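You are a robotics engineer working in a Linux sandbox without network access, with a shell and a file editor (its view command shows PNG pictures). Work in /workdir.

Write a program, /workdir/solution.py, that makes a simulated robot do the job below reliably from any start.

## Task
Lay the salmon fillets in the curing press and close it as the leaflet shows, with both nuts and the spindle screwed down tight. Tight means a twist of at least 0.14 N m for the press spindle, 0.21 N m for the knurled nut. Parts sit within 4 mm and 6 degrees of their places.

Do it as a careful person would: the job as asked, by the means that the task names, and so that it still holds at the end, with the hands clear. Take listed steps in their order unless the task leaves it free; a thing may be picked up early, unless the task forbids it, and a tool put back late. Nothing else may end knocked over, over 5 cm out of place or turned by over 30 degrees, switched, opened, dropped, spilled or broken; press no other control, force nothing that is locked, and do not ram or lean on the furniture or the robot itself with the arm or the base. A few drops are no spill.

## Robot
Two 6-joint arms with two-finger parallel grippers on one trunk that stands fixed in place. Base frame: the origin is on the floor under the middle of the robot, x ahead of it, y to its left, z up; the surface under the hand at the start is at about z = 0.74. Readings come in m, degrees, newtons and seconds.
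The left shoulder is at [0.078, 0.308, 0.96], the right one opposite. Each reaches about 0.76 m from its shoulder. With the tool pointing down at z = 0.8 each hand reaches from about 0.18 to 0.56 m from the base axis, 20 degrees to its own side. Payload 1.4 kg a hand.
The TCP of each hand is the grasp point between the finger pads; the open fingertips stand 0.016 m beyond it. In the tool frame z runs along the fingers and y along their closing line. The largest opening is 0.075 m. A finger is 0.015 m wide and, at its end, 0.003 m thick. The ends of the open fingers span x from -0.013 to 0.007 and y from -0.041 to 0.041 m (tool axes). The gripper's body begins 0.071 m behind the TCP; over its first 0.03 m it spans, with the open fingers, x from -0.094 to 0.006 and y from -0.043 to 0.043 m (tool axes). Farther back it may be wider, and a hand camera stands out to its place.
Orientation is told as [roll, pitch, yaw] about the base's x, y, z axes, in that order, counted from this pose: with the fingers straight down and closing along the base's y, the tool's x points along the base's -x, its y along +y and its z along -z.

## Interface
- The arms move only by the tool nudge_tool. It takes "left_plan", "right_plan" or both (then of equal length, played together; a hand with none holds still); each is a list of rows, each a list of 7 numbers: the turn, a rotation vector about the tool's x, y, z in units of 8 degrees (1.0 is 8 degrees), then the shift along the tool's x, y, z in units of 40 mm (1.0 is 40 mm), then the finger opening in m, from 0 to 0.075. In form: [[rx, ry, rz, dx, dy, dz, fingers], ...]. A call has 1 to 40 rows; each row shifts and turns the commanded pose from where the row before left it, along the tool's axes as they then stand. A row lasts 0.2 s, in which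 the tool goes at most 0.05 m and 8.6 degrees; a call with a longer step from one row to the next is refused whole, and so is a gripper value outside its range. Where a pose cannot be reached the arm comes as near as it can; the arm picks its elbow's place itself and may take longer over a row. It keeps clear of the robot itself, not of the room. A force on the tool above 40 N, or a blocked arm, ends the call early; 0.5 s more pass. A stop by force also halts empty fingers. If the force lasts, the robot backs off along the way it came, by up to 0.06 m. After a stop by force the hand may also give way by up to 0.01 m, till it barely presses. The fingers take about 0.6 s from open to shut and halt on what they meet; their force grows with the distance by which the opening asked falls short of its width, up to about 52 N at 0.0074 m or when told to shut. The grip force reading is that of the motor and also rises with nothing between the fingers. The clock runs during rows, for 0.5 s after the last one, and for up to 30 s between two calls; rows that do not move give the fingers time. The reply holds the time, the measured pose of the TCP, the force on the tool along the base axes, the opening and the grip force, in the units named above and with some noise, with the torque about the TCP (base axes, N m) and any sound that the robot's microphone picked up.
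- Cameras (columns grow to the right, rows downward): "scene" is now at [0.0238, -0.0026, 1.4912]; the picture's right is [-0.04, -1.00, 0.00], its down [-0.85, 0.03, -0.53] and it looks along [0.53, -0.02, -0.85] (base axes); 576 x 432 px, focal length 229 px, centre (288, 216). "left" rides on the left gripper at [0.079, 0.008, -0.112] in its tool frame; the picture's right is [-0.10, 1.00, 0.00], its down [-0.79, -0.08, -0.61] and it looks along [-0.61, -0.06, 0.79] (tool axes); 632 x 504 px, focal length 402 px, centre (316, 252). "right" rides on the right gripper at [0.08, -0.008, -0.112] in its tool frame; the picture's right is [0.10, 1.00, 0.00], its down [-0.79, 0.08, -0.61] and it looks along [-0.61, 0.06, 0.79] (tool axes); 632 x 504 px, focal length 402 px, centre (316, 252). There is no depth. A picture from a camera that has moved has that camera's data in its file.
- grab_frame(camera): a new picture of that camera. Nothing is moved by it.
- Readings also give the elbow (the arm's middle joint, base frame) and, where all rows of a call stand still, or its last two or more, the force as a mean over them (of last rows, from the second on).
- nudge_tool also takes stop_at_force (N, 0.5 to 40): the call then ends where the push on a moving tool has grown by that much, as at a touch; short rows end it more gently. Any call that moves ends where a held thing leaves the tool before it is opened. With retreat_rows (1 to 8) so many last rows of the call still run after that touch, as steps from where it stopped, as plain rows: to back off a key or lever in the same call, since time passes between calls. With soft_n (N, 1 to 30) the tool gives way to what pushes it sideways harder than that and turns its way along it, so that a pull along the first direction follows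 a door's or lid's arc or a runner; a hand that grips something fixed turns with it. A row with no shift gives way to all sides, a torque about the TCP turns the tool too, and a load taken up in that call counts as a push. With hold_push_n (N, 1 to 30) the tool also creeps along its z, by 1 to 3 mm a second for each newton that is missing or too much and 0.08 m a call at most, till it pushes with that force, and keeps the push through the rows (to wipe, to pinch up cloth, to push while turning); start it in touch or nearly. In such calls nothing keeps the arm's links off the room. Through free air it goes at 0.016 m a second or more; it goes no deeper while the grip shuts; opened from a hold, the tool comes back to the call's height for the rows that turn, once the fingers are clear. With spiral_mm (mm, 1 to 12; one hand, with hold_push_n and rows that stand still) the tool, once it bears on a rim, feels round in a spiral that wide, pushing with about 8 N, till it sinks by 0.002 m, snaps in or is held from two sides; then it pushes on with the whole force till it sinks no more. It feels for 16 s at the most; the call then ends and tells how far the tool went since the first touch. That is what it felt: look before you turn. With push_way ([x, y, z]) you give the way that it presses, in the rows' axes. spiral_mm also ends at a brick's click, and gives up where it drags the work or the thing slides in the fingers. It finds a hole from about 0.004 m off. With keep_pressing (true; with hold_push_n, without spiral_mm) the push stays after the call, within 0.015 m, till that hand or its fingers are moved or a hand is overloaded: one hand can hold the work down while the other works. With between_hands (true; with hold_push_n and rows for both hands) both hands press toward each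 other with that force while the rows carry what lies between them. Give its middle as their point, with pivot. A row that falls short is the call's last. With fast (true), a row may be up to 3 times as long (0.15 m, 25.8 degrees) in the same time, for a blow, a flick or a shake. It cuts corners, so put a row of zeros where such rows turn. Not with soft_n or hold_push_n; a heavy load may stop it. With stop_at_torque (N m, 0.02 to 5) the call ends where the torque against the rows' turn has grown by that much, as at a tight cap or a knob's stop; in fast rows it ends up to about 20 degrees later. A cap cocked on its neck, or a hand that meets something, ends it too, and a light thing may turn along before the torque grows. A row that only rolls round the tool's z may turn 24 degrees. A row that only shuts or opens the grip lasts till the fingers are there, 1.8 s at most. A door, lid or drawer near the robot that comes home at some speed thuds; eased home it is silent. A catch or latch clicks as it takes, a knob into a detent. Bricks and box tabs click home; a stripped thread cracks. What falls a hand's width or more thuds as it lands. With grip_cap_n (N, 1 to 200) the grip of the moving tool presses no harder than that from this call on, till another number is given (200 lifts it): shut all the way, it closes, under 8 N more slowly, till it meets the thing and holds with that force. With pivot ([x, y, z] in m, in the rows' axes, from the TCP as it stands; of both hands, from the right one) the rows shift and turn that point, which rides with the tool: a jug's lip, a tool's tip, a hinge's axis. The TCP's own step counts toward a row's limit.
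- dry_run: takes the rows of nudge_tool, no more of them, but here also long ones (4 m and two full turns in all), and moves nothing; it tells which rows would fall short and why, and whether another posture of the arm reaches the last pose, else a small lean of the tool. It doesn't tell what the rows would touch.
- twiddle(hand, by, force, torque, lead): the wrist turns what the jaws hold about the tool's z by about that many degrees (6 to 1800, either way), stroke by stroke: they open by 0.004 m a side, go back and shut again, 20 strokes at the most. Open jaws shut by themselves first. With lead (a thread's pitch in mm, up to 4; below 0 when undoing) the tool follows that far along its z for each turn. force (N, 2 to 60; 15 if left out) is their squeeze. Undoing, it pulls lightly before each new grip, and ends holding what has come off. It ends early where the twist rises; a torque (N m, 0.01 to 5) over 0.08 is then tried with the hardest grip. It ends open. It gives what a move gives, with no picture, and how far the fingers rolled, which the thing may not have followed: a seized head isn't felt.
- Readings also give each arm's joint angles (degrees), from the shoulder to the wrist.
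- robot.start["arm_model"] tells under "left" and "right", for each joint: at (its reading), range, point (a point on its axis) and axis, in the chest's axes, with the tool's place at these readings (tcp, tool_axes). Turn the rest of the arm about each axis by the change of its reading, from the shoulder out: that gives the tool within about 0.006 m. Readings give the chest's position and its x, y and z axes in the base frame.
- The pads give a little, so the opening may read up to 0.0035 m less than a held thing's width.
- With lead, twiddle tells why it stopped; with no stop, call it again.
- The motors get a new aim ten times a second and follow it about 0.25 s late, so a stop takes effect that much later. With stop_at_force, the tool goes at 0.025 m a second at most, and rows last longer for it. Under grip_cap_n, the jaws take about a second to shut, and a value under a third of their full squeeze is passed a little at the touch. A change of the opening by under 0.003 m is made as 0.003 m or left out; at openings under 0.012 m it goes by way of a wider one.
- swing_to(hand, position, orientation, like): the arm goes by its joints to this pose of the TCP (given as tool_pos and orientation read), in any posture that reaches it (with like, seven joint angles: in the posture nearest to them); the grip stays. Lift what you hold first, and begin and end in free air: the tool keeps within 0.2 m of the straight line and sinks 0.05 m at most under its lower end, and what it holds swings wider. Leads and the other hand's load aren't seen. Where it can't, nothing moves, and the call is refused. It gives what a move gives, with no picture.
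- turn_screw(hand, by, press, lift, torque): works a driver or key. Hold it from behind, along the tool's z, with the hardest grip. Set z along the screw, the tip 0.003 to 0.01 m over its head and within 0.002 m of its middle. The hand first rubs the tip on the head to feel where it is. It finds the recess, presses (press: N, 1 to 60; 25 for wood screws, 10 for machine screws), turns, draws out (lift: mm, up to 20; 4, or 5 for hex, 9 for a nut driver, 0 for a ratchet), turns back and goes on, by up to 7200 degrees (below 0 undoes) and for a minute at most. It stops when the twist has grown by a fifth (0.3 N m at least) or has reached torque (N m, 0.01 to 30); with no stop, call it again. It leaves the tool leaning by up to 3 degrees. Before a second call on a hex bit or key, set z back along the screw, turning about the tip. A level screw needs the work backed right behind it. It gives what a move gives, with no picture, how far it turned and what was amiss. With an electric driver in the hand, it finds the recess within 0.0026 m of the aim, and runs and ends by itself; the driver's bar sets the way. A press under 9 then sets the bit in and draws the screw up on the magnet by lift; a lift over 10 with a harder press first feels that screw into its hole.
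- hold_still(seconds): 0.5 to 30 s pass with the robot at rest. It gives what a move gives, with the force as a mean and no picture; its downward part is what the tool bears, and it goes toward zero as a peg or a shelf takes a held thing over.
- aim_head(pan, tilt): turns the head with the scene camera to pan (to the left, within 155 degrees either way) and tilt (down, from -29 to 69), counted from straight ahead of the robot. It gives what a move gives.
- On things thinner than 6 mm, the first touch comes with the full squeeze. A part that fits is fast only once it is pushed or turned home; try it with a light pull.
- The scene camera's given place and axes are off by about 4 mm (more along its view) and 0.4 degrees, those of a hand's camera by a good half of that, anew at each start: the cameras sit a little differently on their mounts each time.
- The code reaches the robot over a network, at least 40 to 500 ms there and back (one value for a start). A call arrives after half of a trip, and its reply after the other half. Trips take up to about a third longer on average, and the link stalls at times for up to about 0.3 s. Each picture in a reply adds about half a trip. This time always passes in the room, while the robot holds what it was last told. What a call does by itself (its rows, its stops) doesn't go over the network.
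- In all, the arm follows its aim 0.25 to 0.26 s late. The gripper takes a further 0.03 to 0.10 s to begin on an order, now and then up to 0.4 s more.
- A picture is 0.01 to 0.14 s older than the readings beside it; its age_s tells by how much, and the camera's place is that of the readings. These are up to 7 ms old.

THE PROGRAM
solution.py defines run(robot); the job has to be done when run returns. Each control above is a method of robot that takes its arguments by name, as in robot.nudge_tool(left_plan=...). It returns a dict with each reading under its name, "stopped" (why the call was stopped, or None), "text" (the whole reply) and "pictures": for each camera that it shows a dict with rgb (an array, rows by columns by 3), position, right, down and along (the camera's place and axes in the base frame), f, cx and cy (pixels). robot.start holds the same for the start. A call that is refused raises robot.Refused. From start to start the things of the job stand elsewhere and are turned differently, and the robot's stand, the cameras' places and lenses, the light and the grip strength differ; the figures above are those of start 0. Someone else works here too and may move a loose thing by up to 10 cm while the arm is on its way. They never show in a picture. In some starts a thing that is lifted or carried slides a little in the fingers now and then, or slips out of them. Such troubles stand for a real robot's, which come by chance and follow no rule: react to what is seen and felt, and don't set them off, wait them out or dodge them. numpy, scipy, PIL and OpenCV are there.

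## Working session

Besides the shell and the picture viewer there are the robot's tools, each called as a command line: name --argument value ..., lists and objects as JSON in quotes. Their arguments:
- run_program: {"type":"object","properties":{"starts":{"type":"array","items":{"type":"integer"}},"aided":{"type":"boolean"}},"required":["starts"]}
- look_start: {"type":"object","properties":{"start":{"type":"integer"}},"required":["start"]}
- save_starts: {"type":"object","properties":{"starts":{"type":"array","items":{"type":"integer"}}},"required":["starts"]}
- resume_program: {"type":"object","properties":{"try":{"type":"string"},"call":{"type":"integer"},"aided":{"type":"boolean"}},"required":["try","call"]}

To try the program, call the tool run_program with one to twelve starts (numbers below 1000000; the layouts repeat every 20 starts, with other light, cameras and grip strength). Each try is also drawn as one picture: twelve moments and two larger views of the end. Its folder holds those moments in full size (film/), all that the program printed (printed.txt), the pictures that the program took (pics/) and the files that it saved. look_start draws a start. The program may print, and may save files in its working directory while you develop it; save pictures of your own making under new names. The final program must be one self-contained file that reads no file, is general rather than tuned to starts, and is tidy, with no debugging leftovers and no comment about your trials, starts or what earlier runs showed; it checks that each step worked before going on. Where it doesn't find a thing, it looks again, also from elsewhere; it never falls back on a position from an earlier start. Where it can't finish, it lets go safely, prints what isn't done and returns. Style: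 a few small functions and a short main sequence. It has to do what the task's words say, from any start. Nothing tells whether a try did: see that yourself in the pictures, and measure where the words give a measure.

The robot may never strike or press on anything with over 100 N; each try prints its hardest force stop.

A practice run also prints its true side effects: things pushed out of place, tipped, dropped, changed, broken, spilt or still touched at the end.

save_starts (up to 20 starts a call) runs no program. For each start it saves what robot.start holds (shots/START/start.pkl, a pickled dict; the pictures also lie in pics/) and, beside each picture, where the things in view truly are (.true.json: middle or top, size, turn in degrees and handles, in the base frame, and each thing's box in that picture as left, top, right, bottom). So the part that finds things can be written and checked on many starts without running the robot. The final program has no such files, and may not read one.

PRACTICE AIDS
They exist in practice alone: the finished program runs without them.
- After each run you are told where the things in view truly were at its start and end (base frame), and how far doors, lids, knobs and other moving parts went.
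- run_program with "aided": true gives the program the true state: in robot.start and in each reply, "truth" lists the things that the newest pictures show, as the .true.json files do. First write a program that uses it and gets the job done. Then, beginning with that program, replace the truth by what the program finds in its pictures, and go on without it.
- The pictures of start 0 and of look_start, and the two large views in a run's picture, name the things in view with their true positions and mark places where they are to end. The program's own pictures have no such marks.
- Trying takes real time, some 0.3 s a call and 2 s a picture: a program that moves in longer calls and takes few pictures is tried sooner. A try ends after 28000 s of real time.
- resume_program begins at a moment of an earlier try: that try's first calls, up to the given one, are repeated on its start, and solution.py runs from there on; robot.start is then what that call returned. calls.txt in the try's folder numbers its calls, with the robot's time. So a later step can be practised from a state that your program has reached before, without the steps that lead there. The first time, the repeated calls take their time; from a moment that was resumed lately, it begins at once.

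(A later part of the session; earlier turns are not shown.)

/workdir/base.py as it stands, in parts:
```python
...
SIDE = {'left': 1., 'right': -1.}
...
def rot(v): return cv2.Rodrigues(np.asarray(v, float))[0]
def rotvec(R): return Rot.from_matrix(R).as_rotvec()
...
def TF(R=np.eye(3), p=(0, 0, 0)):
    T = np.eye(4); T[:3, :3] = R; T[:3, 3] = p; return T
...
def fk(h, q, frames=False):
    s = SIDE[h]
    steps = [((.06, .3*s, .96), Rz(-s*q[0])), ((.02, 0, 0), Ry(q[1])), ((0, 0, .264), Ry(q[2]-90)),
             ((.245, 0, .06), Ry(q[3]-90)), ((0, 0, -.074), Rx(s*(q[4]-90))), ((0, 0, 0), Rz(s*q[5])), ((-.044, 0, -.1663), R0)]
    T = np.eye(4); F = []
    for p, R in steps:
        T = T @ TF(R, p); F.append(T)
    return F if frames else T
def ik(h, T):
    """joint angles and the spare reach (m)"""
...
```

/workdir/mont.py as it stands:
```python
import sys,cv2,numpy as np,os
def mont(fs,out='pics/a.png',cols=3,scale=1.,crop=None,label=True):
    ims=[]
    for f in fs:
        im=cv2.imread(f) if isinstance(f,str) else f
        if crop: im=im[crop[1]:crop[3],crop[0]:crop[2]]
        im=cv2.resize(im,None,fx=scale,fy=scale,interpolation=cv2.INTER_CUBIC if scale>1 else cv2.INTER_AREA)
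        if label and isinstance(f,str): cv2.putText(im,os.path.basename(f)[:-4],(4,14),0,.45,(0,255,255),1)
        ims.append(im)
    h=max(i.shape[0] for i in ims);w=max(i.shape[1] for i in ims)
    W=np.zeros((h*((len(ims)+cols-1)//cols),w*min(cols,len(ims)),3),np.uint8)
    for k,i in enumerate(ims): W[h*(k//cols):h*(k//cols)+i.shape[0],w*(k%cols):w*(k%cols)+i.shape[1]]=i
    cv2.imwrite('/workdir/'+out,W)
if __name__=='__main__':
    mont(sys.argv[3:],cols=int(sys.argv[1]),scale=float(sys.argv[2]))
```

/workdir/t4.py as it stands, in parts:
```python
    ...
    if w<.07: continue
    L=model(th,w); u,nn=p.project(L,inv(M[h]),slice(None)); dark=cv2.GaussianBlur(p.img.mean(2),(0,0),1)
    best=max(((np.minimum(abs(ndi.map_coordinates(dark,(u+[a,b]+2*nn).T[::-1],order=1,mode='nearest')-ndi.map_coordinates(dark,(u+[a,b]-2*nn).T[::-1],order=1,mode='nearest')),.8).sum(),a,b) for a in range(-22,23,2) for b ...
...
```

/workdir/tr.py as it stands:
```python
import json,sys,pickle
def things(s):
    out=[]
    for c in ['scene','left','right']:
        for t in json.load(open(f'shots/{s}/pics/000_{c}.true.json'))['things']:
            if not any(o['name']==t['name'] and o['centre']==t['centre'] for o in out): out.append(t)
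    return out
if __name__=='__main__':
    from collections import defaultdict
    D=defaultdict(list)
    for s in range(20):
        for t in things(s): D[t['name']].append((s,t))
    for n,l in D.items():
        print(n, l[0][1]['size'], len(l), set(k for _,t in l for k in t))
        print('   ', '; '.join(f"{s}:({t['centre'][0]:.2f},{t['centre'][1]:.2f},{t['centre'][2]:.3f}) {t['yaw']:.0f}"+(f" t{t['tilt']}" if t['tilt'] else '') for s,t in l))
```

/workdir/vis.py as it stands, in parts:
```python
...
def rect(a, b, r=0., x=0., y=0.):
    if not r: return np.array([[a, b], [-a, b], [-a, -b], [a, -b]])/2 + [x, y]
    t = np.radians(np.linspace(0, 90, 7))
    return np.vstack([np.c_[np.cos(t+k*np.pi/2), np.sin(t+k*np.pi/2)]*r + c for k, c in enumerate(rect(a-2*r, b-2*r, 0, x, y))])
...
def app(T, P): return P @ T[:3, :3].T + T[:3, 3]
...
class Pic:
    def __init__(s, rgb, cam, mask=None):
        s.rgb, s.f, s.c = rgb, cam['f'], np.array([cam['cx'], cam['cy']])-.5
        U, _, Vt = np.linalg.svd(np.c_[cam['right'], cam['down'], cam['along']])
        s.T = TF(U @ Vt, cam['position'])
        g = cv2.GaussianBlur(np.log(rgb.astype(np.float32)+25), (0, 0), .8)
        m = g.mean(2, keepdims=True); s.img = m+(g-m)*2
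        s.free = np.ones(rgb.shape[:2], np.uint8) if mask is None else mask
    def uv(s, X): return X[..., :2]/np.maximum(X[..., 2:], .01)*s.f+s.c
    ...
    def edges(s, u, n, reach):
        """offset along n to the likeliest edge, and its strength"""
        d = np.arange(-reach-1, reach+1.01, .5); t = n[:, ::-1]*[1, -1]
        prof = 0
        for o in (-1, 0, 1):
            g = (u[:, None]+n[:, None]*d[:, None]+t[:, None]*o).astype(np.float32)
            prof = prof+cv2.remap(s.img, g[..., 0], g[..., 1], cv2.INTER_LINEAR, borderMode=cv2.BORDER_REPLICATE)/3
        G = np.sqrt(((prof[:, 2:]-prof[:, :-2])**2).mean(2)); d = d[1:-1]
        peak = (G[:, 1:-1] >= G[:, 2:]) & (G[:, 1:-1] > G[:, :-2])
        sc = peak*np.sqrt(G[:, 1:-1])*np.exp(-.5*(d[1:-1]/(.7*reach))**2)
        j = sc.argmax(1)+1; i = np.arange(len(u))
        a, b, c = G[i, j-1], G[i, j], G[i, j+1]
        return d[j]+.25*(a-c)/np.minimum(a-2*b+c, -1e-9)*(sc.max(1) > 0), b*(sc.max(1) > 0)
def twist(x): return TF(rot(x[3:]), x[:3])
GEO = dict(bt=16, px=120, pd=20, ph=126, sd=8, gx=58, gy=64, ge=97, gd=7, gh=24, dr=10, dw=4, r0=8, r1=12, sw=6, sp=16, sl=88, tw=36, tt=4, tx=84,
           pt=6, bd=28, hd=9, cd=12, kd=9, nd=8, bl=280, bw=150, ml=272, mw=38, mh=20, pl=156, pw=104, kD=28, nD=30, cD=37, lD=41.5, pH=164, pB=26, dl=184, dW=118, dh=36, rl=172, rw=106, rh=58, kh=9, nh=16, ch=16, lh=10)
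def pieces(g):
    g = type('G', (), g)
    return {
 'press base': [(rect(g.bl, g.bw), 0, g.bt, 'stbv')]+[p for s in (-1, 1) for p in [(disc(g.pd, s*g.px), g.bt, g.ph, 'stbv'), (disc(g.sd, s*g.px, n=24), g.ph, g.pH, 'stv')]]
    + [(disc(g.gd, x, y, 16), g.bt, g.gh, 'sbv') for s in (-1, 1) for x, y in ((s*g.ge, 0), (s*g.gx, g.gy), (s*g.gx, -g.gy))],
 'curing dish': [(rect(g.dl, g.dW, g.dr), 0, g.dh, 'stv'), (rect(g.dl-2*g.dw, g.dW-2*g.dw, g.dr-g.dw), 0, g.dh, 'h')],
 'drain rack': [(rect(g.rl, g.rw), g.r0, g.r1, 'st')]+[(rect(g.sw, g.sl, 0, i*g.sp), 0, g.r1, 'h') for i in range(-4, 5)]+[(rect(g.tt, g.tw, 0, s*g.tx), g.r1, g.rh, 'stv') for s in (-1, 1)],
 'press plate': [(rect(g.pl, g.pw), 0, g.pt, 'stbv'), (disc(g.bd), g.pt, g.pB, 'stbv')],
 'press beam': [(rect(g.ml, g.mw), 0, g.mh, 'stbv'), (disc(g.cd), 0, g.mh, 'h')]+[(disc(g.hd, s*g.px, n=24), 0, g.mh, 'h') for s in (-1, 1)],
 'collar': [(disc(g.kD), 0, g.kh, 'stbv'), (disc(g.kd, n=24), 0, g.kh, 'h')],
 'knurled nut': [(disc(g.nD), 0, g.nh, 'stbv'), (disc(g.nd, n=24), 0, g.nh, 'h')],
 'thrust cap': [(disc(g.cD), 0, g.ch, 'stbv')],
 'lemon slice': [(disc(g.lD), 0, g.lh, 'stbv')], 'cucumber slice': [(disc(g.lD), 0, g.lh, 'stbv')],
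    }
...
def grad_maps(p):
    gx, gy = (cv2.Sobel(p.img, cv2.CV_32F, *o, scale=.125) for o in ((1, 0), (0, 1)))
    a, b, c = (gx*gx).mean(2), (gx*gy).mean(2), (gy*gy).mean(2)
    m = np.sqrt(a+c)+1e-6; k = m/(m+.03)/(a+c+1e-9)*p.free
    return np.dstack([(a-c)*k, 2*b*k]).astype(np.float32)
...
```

View /workdir/pics/a.png

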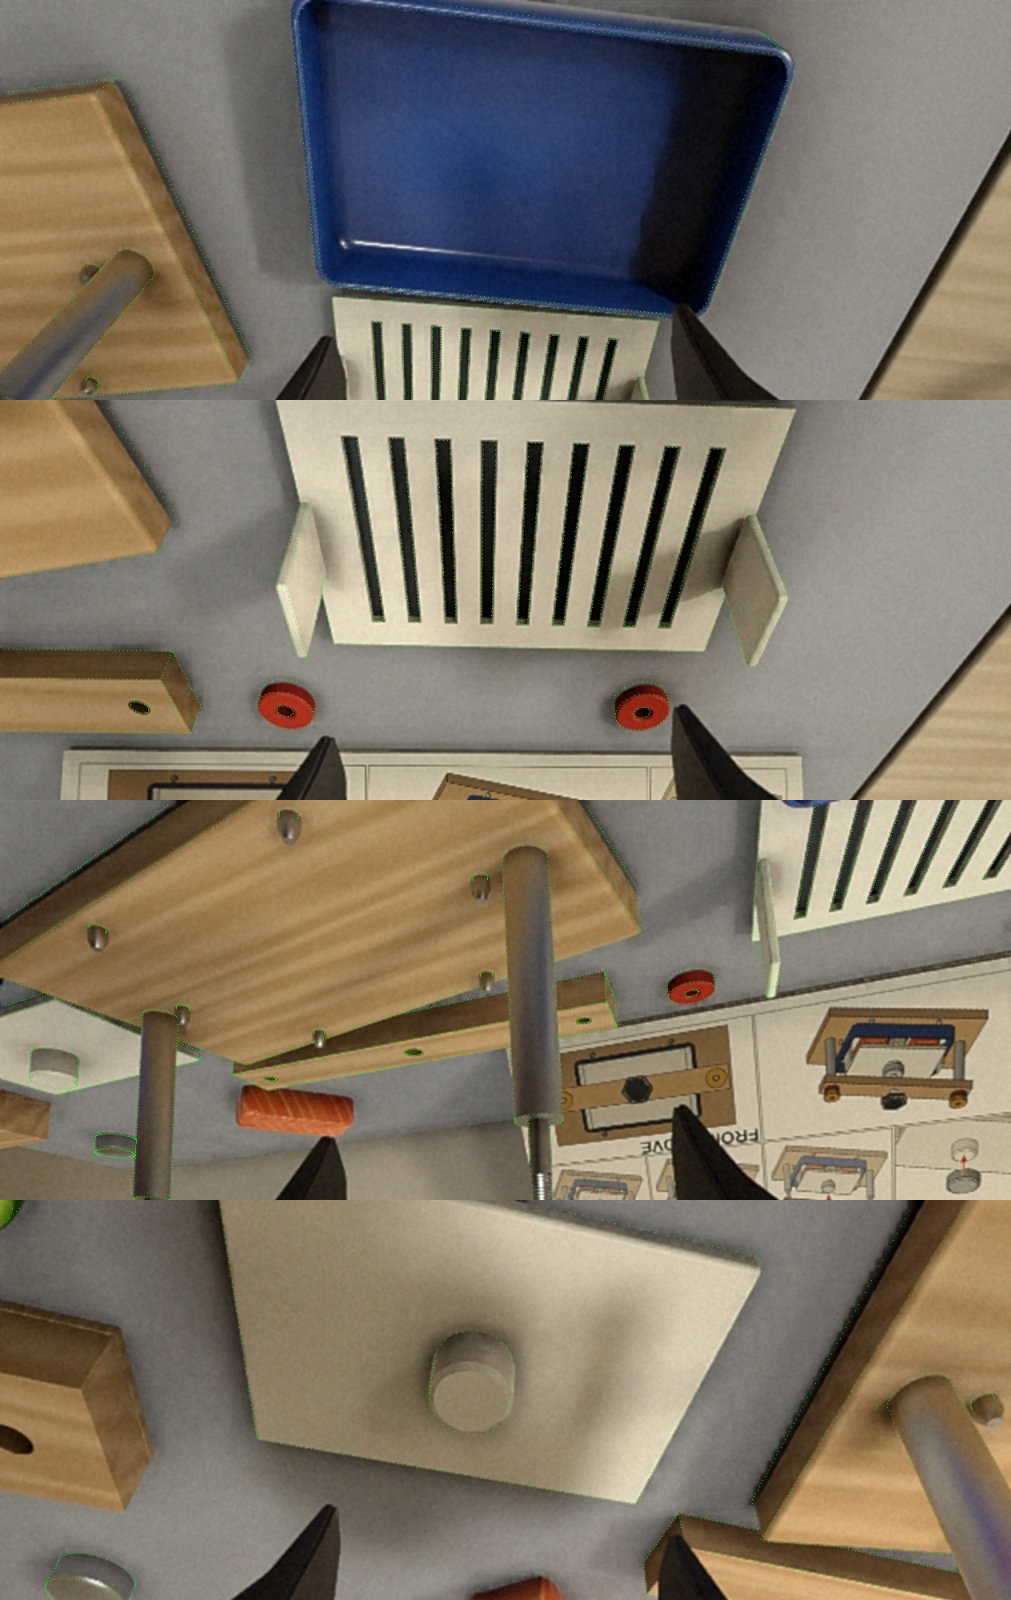

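```bash
cd /workdir; python3 - <<'E'
s=open('vis.py').read()
s=s.replace("""        g = cv2.GaussianBlur(np.log(rgb.astype(np.float32)+25), (0, 0), .8)
        m = g.mean(2, keepdims=True); s.img = m+(g-m)*2
""","""        g = cv2.GaussianBlur(rgb.astype(np.float32)+25, (0, 0), .8)
        m = g.mean(2, keepdims=True); s.img = m+(g-m)*2
""")
s=s.replace("""        sc = peak*np.sqrt(G[:, 1:-1])*np.exp(-.5*(d[1:-1]/(.7*reach))**2)
        j = sc.argmax(1)+1; i = np.arange(len(u))
        a, b, c = G[i, j-1], G[i, j], G[i, j+1]
        return d[j]+.25*(a-c)/np.minimum(a-2*b+c, -1e-9)*(sc.max(1) > 0), b*(sc.max(1) > 0)""","""        rel = peak*G[:, 1:-1]/prof[:, 2:-2].mean(2)
        j = (np.sqrt(rel)*np.exp(-.5*(d[1:-1]/(.7*reach))**2)).argmax(1); i = np.arange(len(u))
        a, b, c = G[i, j], G[i, j+1], G[i, j+2]
        return d[j+1]+.25*(a-c)/np.minimum(a-2*b+c, -1e-9)*peak[i, j], rel[i, j]""")
s=s.replace("gx, gy = (cv2.Sobel(p.img, cv2.CV_32F, *o, scale=.125) for","gx, gy = (cv2.Sobel(p.img, cv2.CV_32F, *o, scale=.125)/p.img.mean(2, keepdims=True) for")
s=s.replace("bt=16, px=120, pd=20, ph=126, sd=8, gx=58, gy=64, ge=97, gd=7, gh=24, dr=10, dw=4, r0=8, r1=12, sw=6, sp=16, sl=88, tw=36, tt=4, tx=84","b0=4, bt=22, px=118, pd=18, ph=128, sd=8, gx=60, gy=64.7, ge=97.6, gd=7, gh=29, dr=11, dw=3, r0=5, r1=9, sw=5, sp=16, sl=80, tw=32, tt=4, tx=84").replace("rect(g.bl, g.bw), 0, g.bt","rect(g.bl, g.bw), g.b0, g.bt")
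open('vis.py','w').write(s)
s=open('t4.py').read().replace("dark=cv2.GaussianBlur(p.img.mean(2),(0,0),1)","dark=np.log(cv2.GaussianBlur(p.img.mean(2),(0,0),1))")
open('t4.py','w').write(s)
E
python3 t4.py; python3 t5.py | head -1; cat > t6.py <<'E'
from vis import *
out,G,O,names=pickle.load(open('calib.pkl','rb'))
for st in (3,23):
  for h in SIDE:
    D=[o for o in out if o['st']==st and o['h']==h and o['q']>.6]
    A=np.array([np.r_[(o['true'][:3,3]-o['tool'][:3,3])*1000,np.degrees(rotvec(o['tool'][:3,:3].T@o['true'][:3,:3]))] for o in D])
    Q=np.array([ik(h,o['tool'])[0] for o in D]); dQ=np.array([ik(h,o['true'])[0] for o in D])-Q
    print(st,h,'pos/rot mean',A.mean(0).round(1),'sd',A.std(0).round(1),' dq',dQ.mean(0).round(2),dQ.std(0).round(2))
    if st==3 and h=='right':
        for q,a,d in zip(Q,A,dQ): print(q.round().astype(int),a.round(1),d.round(2))
E
python3 t6.py
```

```text
0.13114893436431885 [  6.74   0.39   0.12   4.     2.79   3.58   4.58   5.68   6.89  11.22  16.31  21.27  25.79  -7.75 -13.58 -21.97 -36.64 -51.61 -58.  ]
left [ 0.2 -0.7  0.4  0.4 -0.9 -0.7] [1.5 1.2 2.1 1.6 1.  1.3]
right [-0.1 -0.1  0.9 -0.1 -0.2 -0.2] [1.6 1.4 2.1 1.6 1.  1.4]
[[-0.587  -1.6047  4.4457  1.0688 -0.9126  1.3477]
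 [ 0.7203 -1.2138  1.065   2.1576 -1.1462 -1.4014]
 [ 1.0385 -0.2176 -0.4185  1.6238 -0.9332 -0.3611]
 [ 1.8159  2.0538  6.6329 -4.0276  0.3128  1.3367]]
{'b0': 5.0, 'bt': 22.6, 'px': 118.1, 'pd': 17.6, 'ph': 128.3, 'sd': 7.5, 'gx': 60.1, 'gy': 64.6, 'ge': 97.6, 'gd': 6.7, 'gh': 29.0, 'dr': 11.2, 'dw': 2.4, 'r0': 5.0, 'r1': 8.3, 'sw': 5.0, 'sp': 16.0, 'sl': 79.2, 'tw': 31.9, 'tt': 2.8, 'tx': 84.2, 'pt': 6.8, 'bd': 27.4, 'hd': 8.5, 'cd': 12.0, 'kd': 8.3, 'nd': 8.0, 'bl': 279.9, 'bw': 149.6, 'ml': 272.0, 'mw': 38.0, 'mh': 19.4, 'pl': 155.9, 'pw': 103.8, 'kD': 27.8, 'nD': 29.9, 'cD': 37.0, 'lD': 41.4, 'pH': 164.0, 'pB': 26.0, 'dl': 183.7, 'dW': 117.8, 'dh': 35.8, 'rl': 172.3, 'rw': 106.4, 'rh': 58.0, 'kh': 8.6, 'nh': 16.0, 'ch': 16.0, 'lh': 9.9}
3 left pos/rot mean [-1.5 -0.1  4.1 -0.1 -1.4 -2.1] sd [1.8 3.2 2.1 1.4 0.9 0.4]  dq [-0.25 -2.31  2.5  -2.33 -0.21  1.91] [0.74 0.32 1.1  0.91 0.54 0.56]
3 right pos/rot mean [-3.5  3.5  7.2  1.6 -2.4  0.8] sd [2.7 3.9 4.6 2.4 1.9 0.8]  dq [ 0.85 -4.48  5.89 -5.51  1.06  1.79] [0.71 1.05 2.23 1.85 0.91 0.95]
[30 18 88 57 76 12] [-4.1  7.3  6.1  0.5 -4.2  0.1] [ 1.8  -3.96  4.19 -4.72  2.04  2.75]
[ 10  38  61  72  86 -68] [-3.3  1.6  6.7  4.5 -0.8  1.1] [ 0.6  -5.64  8.13 -6.96  1.08  2.  ]
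[42 42 47 75 94 54] [-2.8 12.1  3.3 -2.9 -3.2  1. ] [ 1.65 -4.12  7.01 -6.97  1.41  2.22]
[  8  -4 120  40  79   6] [-2.   0.   8.   0.5 -4.3  0.6] [ 0.45 -4.5   3.23 -3.09  1.22  1.8 ]
[  9  16  85  62  87 -64] [-2.8  0.3  8.3  4.1 -1.6  1. ] [ 0.25 -4.47  4.72 -4.65  0.51  1.44]
[ 16  32  82  54  95 -55] [-3.4  4.3  7.3  4.1 -1.8  1.6] [ 1.02 -4.48  5.88 -5.72  1.25  2.22]
[ 14  43  62  68  91 -67] [-3.7  3.7  6.5  4.5 -0.9  1.3] [ 0.91 -5.54  8.33 -7.18  1.22  2.1 ]
[ 57  12 102  36 108 108] [-4.6  2.6  6.2 -4.6  0.5  1.9] [ 1.33 -3.28  5.24 -6.34  1.67  1.51]
[ 22  21  84  55  73 -75] [-5.2  4.7 10.1  4.2  0.  -0.1] [ 1.46 -4.53  5.09 -5.17  1.78  2.51]
[17 36 59 80 91 -9] [-2.7  5.9  3.   1.6 -4.2  1.1] [ 1.16 -5.36  7.56 -6.55  1.13  2.08]
[ 38   5 107  37  93 -81] [-9.   5.5 12.7  4.4  0.4  1.5] [ 2.31 -3.8   3.27 -3.6   2.42  3.18]
[-4 31 80 57 62 -5] [-2.5 -2.9  3.4  1.3 -3.5 -0.6] [-0.18 -4.33  5.7  -5.33  0.97  1.14]
[  6  17 102  39  75 -83] [-4.1  0.4 11.1  4.2  0.3  0.2] [ 0.54 -4.48  4.73 -4.66  1.11  1.8 ]
[18 32 62 80 90 12] [-2.3  4.9  3.3  0.1 -4.5  1.3] [ 1.08 -5.2   7.05 -6.23  1.3   2.28]
[12 33 64 79 85  2] [-1.4  1.8  2.   1.  -4.4  1. ] [ 0.64 -5.15  7.08 -6.33  1.29  1.93]
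[ 16  22  85  58  63 -48] [-3.3  1.9  6.2  3.7 -1.5 -0.4] [ 0.9  -4.5   5.19 -5.25  1.65  2.34]
[ 29  34  55  75  81 -77] [-5.1  7.3  9.3  4.2  0.2  0.5] [ 1.63 -4.81  6.52 -6.04  1.69  2.58]
[ 49  26  80  55 106 -60] [-2.8 10.7  6.3  3.4 -1.8  1.7] [ 1.3  -1.94  2.27 -4.01  0.63  1.83]
[ 11  38  68  64  86 -89] [-3.5  2.1  8.   4.5  0.7  0.9] [ 0.7  -5.29  7.63 -6.83  1.04  1.85]
[  8  47  53  74  85 -90] [-0.7  0.5  5.6  4.3  0.9  1. ] [ 0.42 -5.47  8.87 -7.72  0.99  1.72]
[-3 40 74 66 90  0] [-0.5 -0.4  0.1  0.7 -4.3  0.9] [ 0.14 -4.56  6.87 -6.64  0.74  1.05]
[17 37 89 55 90  1] [-1.6  4.8  0.7  0.9 -4.2  1.1] [ 1.03 -3.94  5.64 -5.91  1.06  2.09]
[47 55 62 63 90  1] [-4.6  6.4  4.2 -2.3 -4.4 -1.8] [ 0.29 -4.99  7.73 -7.16 -2.25 -1.37]
[14 23 81 65 90  2] [-1.4  3.7  4.2  0.8 -4.4  1.3] [ 0.89 -4.36  5.21 -5.15  1.23  2.12]
[12 53 55 57 90  1] [-0.4  6.4  4.3  0.9 -3.9  1.2] [ 1.   -4.82  8.16 -7.24  1.35  2.06]
[ 12  35 100  11  90   1] [ 3.7  1.  10.8 -1.2 -2.1  1. ] [-0.51 -1.64  0.9  -1.43 -1.41  0.6 ]
[-11  57  55  42  91   1] [-7.5 -5.3 10.9  1.  -4.6 -0.7] [-0.34 -7.41 12.62 -9.76  0.89 -1.07]
[-6 40 89 17 91  1] [-2.3  1.1  9.5  0.5 -3.8  1.3] [ 0.21 -3.62  5.56 -5.67  0.76  1.46]
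[-5 56 65 15 90  1] [-10.5  -0.4  25.    0.1  -0.9   2.1] [-0.26 -5.24  4.38  0.01 -0.02  1.87]
[ 23  12 107  22  90   0] [-6.1  6.4 12.   0.7 -4.2  1.1] [ 1.58 -4.06  4.16 -4.29  1.82  2.26]
[39 18 81 56 90  1] [-7.2 11.   9.2  1.  -4.3  1. ] [ 2.36 -3.54  3.7  -4.33  2.21  2.99]
23 left pos/rot mean [-1.5 -0.3  4.9 -0.3 -1.3 -2.1] sd [1.9 3.4 1.8 1.6 1.  0.4]  dq [-0.22 -2.37  2.32 -2.17 -0.18  2.01] [0.78 0.3  1.05 0.94 0.62 0.59]
23 right pos/rot mean [-3.3  4.5  6.4  2.1 -2.   0.8] sd [1.8 3.5 2.9 2.9 1.9 0.6]  dq [ 1.05 -4.71  6.23 -6.07  1.29  2.14] [0.56 0.81 1.79 1.3  0.51 0.4 ]
```

```bash
cd /workdir; cat > t6.py <<'E'
from vis import *
from scipy.optimize import least_squares
out,G,O,names=pickle.load(open('calib.pkl','rb'))
def axes(h,q):
    F=fk(h,q,True); A=np.array([F[0][:3,2],F[1][:3,1],F[2][:3,1],F[3][:3,1],F[4][:3,0],F[5][:3,2]]); P=np.array([f[:3,3] for f in F[:6]]); return A,P,F[6][:3,3],F
def grav(h,q):
    A,P,t,F=axes(h,q); ms=[(1,1.3,(P[1]+P[2])/2),(2,1.0,(P[2]+P[3])/2),(3,.45,(P[3]+P[4])/2),(4,.4,P[4]),(5,.7,app(F[6],np.array([-.04,0,-.09])))]
    return np.array([sum(A[j]@np.cross(c-P[j],[0,0,-9.81*m]) for k,m,c in ms if k>=j) for j in range(6)])
def fit(X,y,s,name):
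    r=least_squares(lambda w:np.r_[(X@w-y)/s,w*1e-3],np.zeros(X.shape[1]),loss='cauchy'); e=(X@r.x-y).reshape(-1,3)
    print('  ',name,'res',(1.48*np.median(abs(e),0)).round(2),r.x.round(2)); return e
for h in SIDE:
    D=[o for o in out if o['h']==h and o['q']>.7 and 'cal' in o['name']]
    print(h,len(D))
    dp=np.concatenate([(o['true'][:3,3]-o['tool'][:3,3])*1000 for o in D]); dr=np.concatenate([np.degrees(rotvec(o['true'][:3,:3]@o['tool'][:3,:3].T)) for o in D])
    Q=[ik(h,o['tool'])[0] for o in D]; AX=[axes(h,q) for q in Q]; tau=[grav(h,q) for q in Q]
    Jr=[a[0].T for a in AX]; Jp=[np.cross(a[0],a[2]-a[1]).T*17.45 for a in AX]; Rt=[o['tool'][:3,:3] for o in D]; Ra=[a[3][0][:3,:3] for a in AX]
    V=np.vstack;Hs=np.hstack
    e=fit(V([J[:,[0,1,4,5]] for J in Jr]),dr,.2,'rot offs')
    e=fit(V([Hs([J[:,[0,1,4,5]],(J*t)[:,1:5]]) for J,t in zip(Jr,tau)]),dr,.2,'rot offs+tau')
    e2=fit(V([Hs([J[:,[0,1,4,5]],(J*t)[:,1:5],R[:,:2],np.eye(3)[:,:2]]) for J,t,R in zip(Jr,tau,Rt)]),dr,.2,'rot +tool+world')
    p=fit(V(Jp),dp,1,'pos offs')
    p=fit(V([Hs([J,(J*t)[:,1:5]]) for J,t in zip(Jp,tau)]),dp,1,'pos offs+tau')
    p=fit(V([Hs([J,(J*t)[:,1:5],np.eye(3)]) for J,t in zip(Jp,tau)]),dp,1,'pos +world')
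    p=fit(V([Hs([J,(J*t)[:,1:5],np.eye(3),R]) for J,t,R in zip(Jp,tau,Rt)]),dp,1,'pos +world+tool')
    if h=='right':
      for o,q,a,b,R,x,y in sorted(zip(D,Q,e,p,Ra,dp.reshape(-1,3),dr.reshape(-1,3)),key=lambda z:z[0]['name'])[:24]: print(o['st'],q.round().astype(int),(R.T@x).round(1),(R.T@y).round(2),(R.T@a).round(2),(R.T@b).round(1))
E
python3 t6.py
```

```text
left 44
   rot offs res [0.35 0.15 0.15] [-0.23 -2.37 -0.2   2.42]
   rot offs+tau res [0.35 0.11 0.15] [-0.22 -3.09 -0.2   2.4  -0.03  0.19 -0.1   0.57]
   rot +tool+world res [0.07 0.13 0.15] [-0.13 -1.67 -0.32  2.34 -0.    0.09  0.1   1.25  0.01  0.01  0.09 -1.17]
   pos offs res [2.07 3.61 1.72] [-0.16 -0.1  -0.78  0.93  0.83  1.65]
   pos offs+tau res [1.42 1.92 1.04] [ 0.01 -3.28  5.2  -1.59  0.62  2.3   0.19 -0.69  0.37  6.67]
   pos +world res [0.48 0.8  0.74] [-0.05  0.34 -0.55 -2.16 -0.02  2.31  0.02  0.05  0.75  2.59 -9.8   1.98  5.16]
   pos +world+tool res [0.42 0.53 0.66] [ -0.11   0.22  -1.58  -1.94   0.15   0.95   0.     0.16  -0.16  -1.52 -11.54   2.46  -2.78  -1.43  -1.23  -4.08]
right 37
   rot offs res [0.2  0.13 0.14] [ 0.16 -4.41 -0.97 -1.46]
   rot offs+tau res [0.25 0.11 0.12] [ 0.23 -3.8  -0.96 -1.52  0.05 -0.26  0.8   0.88]
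   rot +tool+world res [0.14 0.14 0.15] [ 0.49 -3.15 -0.91 -1.8   0.04 -0.19  0.58  1.6   0.05 -0.03  0.18 -0.8 ]
   pos offs res [0.71 2.91 3.31] [ 1.29 -1.26  0.8  -0.61 -2.53 -4.2 ]
   pos offs+tau res [0.97 2.9  0.95] [ 1.24 -3.77 12.64 -2.09 -2.35 -4.    0.18 -2.03  1.75  1.7 ]
   pos +world res [0.84 0.99 0.42] [  0.53  -1.19  -0.3   -4.51  -1.28  -2.44   0.06   0.16   0.03   2.39 -17.77  -1.66   2.46]
   pos +world+tool res [0.5  0.83 0.4 ] [  0.33  -1.73  -1.43  -4.66  -1.3   -0.8    0.08   0.45  -0.43   2.64 -18.46  -0.93   3.45  -1.06   1.06   1.6 ]
3 [30 18 88 57 76 12] [0.  8.4 6.1] [-0.94 -3.88 -1.41] [ 0.37 -0.21 -0.09] [ 0.6 -0.5 -0.3]
23 [30 18 87 57 76 12] [0.5 7.8 5.7] [-0.95 -4.21 -1.54] [0.36 0.12 0.04] [ 0.1 -0.  -0.1]
3 [ 10  38  61  72  86 -68] [-2.9  2.1  6.7] [-0.65 -4.36 -1.57] [-0.07  0.02  0.14] [ 0.4  0.7 -0.1]
23 [ 10  38  61  72  86 -68] [-2.7  3.4  7. ] [-0.47 -4.48 -1.47] [-0.26  0.14  0.05] [ 0.2 -0.6 -0.4]
3 [42 42 47 75 94 54] [ 6.1 10.8  3.3] [-0.59 -4.29 -0.89] [ 0.1  -0.11 -0.6 ] [-1.   0.   4.5]
23 [42 42 48 74 94 54] [6.2 9.1 4.7] [-0.54 -4.41 -0.8 ] [ 0.05  0.02 -0.69] [-1.1  1.7  2.9]
3 [  8  -4 120  40  79   6] [-1.9  0.3  8. ] [-0.26 -4.03 -1.68] [-0.05 -0.17  0.11] [0.5 0.5 0.1]
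23 [  8  -5 120  39  79   6] [-1.5  0.9  8.2] [-0.16 -4.37 -1.61] [-0.15  0.16  0.04] [ 0.  -0.1 -0.1]
3 [  9  16  85  62  87 -64] [-2.7  0.7  8.3] [-0.02 -4.32 -1.27] [-0.48 -0.07 -0.23] [-0.8  1.4  0.1]
23 [  9  16  85  62  87 -64] [-3.3  2.1  8.9] [-0.14 -4.51 -1.56] [-0.35  0.11  0.05] [-0.2  0.1 -0.4]
3 [ 16  32  82  54  95 -55] [-2.1  5.1  7.3] [-0.63 -4.53 -1.43] [ 0.06 -0.02 -0.01] [-0.1  0.2 -0.4]
23 [ 16  32  82  54  95 -55] [-1.8  5.9  7.2] [-0.45 -4.77 -1.36] [-0.12  0.22 -0.08] [-0.3 -0.6 -0.2]
3 [ 14  43  62  68  91 -67] [-2.7  4.5  6.5] [-0.83 -4.46 -1.36] [ 0.09 -0.02 -0.04] [ 0.4 -0.1 -0.5]
23 [ 14  43  63  67  91 -66] [-2.3  4.7  6.3] [-0.7  -4.62 -1.44] [-0.04  0.13  0.05] [-0.  -0.3 -0.3]
3 [ 22  21  84  55  73 -75] [-3.1  6.3 10.1] [-0.67 -3.94 -1.45] [ 0.18 -0.01 -0.06] [ 0.1 -0.8 -0.5]
23 [ 22  21  84  55  73 -75] [-2.8  6.4  9.8] [-0.5  -4.05 -1.45] [-0.    0.1  -0.05] [-0.2 -0.8 -0.3]
3 [17 36 59 80 91 -9] [-0.9  6.4  3. ] [-0.81 -4.42 -1.05] [-0.   -0.12 -0.32] [ 0.6 -1.6  0.1]
23 [17 35 60 80 91 -9] [-0.2  6.7  3.1] [-0.7  -4.78 -1.09] [-0.1   0.24 -0.29] [-0.1 -1.8  0.1]
3 [ 38   5 107  37  93 -81] [-3.8  9.8 12.7] [-0.21 -4.35 -1.68] [ 0.2  -0.06  0.13] [0.7 1.  0.4]
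23 [ 38   5 108  36  92 -81] [-3.3  9.6 12.7] [-0.01 -4.39 -1.58] [-0.   -0.02  0.03] [0.2 1.1 0.4]
23 [36 35 63 63 85 69] [ 4.6 10.1  3.1] [-1.05 -4.52 -1.23] [ 0.57  0.34 -0.3 ] [-2.1 -1.7  5. ]
3 [-4 31 80 57 62 -5] [-2.3 -3.   3.4] [-0.71 -3.42 -1.39] [-0.18 -0.31  0.07] [ 0.2  0.4 -0.4]
23 [-4 31 81 56 62 -4] [-1.6 -2.6  3.9] [-0.56 -3.72 -1.53] [-0.31 -0.01  0.2 ] [-0.5  0.  -0.7]
3 [  6  17 102  39  75 -83] [-4.   0.9 11.1] [-0.29 -3.97 -1.51] [-0.14  0.   -0.02] [-0.1 -0.5  0.1]
```

```bash
cd /workdir
cat > t7.py <<'E'
from vis import *
from scipy.optimize import least_squares
out,G,O,names=pickle.load(open('calib.pkl','rb'))
exec(open('t6.py').read().split('def fit')[0].split('\n',3)[3])
def model(h,q,x,sg):
    t=grav(h,q); dq=x[:6]+x[6:12]*t+x[12:18]*sg+x[27:33]*np.tanh(t/.05)*np.array([0,0,0,1,1,1])
    c=np.array([.06,.3*SIDE[h],.92])
    return TF(p=x[18:21]/1000+c)@TF(rot(np.radians(x[21:24])))@TF(p=-c)@fk(h,q+dq*[-SIDE[h],1,1,1,SIDE[h],SIDE[h]])@TF(p=x[24:27]/1000)
for h in SIDE:
  D=[o for o in out if o['h']==h and o['q']>.72 and 'cal' in o['name']]
  Q=[ik(h,o['tool'])[0] for o in D]; SG=[np.tanh((ik(h,o['cmd'])[0]-q)/.15)*[-SIDE[h],1,1,1,SIDE[h],SIDE[h]] for o,q in zip(D,Q)]
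  for name,use in (('offs+world',[0,3,5]),('+sag',[0,1,3,5]),('+wrot',[0,1,3,4,5]),('+dir',[0,1,2,3,4,5]),('+lash',[0,1,3,4,5,6]),('all',range(7))):
    pr=np.concatenate([np.ones(n)*(s if i in use else 1e-4) for i,(n,s) in enumerate(((6,3),(6,1),(6,.5),(3,20),(3,1),(3,1),(6,.5)))])
    def res(x):
        r=[]
        for o,q,sg in zip(D,Q,SG):
            T=model(h,q,x*pr,sg); r.append(np.r_[(T[:3,3]-o['true'][:3,3])*1000/.6,np.degrees(rotvec(T[:3,:3]@o['true'][:3,:3].T))/.15])
        return np.r_[np.concatenate(r),x]
    r=least_squares(res,np.zeros(33),loss='soft_l1',max_nfev=15); e=r.fun[:-33].reshape(-1,6)*[.6,.6,.6,.15,.15,.15]; x=r.x*pr
    print(h,name,round(r.cost),(1.48*np.median(abs(e),0)).round(2),abs(e).max(0).round(1))
    if name in('+wrot','all'): print('     o',x[:6].round(2),'c',x[6:12].round(2),'d',x[12:18].round(2),'w',x[18:24].round(1),'t',x[24:27].round(1),'l',x[30:].round(2))
E
python3 t7.py
```

```text
left offs+world 145 [0.46 0.45 0.85 0.41 0.13 0.14] [1.8 1.  1.6 0.7 0.3 0.3]
left +sag 189 [1.07 1.04 0.9  0.41 0.18 0.15] [2.6 2.1 2.2 0.7 0.4 0.3]
left +wrot 169 [1.32 0.95 0.83 0.33 0.14 0.15] [2.8 2.1 2.2 0.5 0.3 0.3]
     o [ 0.12  0.11 -0.33 -1.37 -0.11  2.05] c [-0.    0.02 -0.11  0.1   0.05  0.  ] d [ 0. -0. -0. -0. -0. -0.] w [-9.6  0.9 -1.5 -0.  -0.3  0. ] t [-0.1 -0.  -0. ] l [-0.  0.  0.]
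left +dir 161 [1.17 0.84 0.81 0.31 0.13 0.13] [2.9 2.2 2.3 0.5 0.3 0.3]
left +lash 167 [1.29 0.93 0.83 0.32 0.16 0.14] [2.8 2.1 2.2 0.6 0.3 0.3]
left all 159 [1.21 0.9  0.78 0.33 0.13 0.13] [2.9 2.2 2.3 0.5 0.3 0.3]
     o [ 0.13  0.08 -0.33 -1.29 -0.12  2.05] c [-0.    0.02 -0.12  0.09  0.04  0.  ] d [ 0.03 -0.01 -0.03 -0.04 -0.03 -0.07] w [-9.6  0.9 -1.7 -0.  -0.3  0. ] t [-0.1 -0.  -0. ] l [-0.02  0.05  0.01]
right offs+world 117 [0.52 0.85 0.39 0.22 0.14 0.13] [2.5 2.4 5.5 0.5 0.5 0.6]
right +sag 112 [0.55 0.79 0.48 0.22 0.12 0.11] [2.6 2.4 5.5 0.4 0.5 0.6]
right +wrot 96 [0.53 0.79 0.45 0.12 0.16 0.13] [2.9 2.2 4.8 0.3 0.4 0.6]
     o [ 0.37  0.67  0.67 -4.52 -0.98 -1.68] c [-0.    0.01 -0.06  0.05  1.76  0.09] d [ 0. -0.  0. -0. -0. -0.] w [-18.1  -2.    3.    0.2  -1.    0. ] t [-0.6  0.1  0.1] l [-0.  0.  0.]
right +dir 92 [0.52 0.72 0.38 0.13 0.16 0.15] [2.8 2.2 4.9 0.2 0.3 0.5]
right +lash 96 [0.56 0.81 0.44 0.12 0.15 0.13] [2.9 2.2 4.8 0.3 0.4 0.6]
right all 92 [0.51 0.71 0.38 0.12 0.16 0.17] [2.8 2.2 4.8 0.3 0.3 0.5]
     o [ 0.36  0.61  0.8  -4.48 -1.   -1.62] c [-0.    0.01 -0.09  0.1   1.35  0.01] d [ 0.01 -0.01  0.01 -0.03 -0.03 -0.08] w [-18.2  -1.9   3.    0.2  -1.    0. ] t [-0.6  0.1  0.1] l [-0.04  0.03  0.05]
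```

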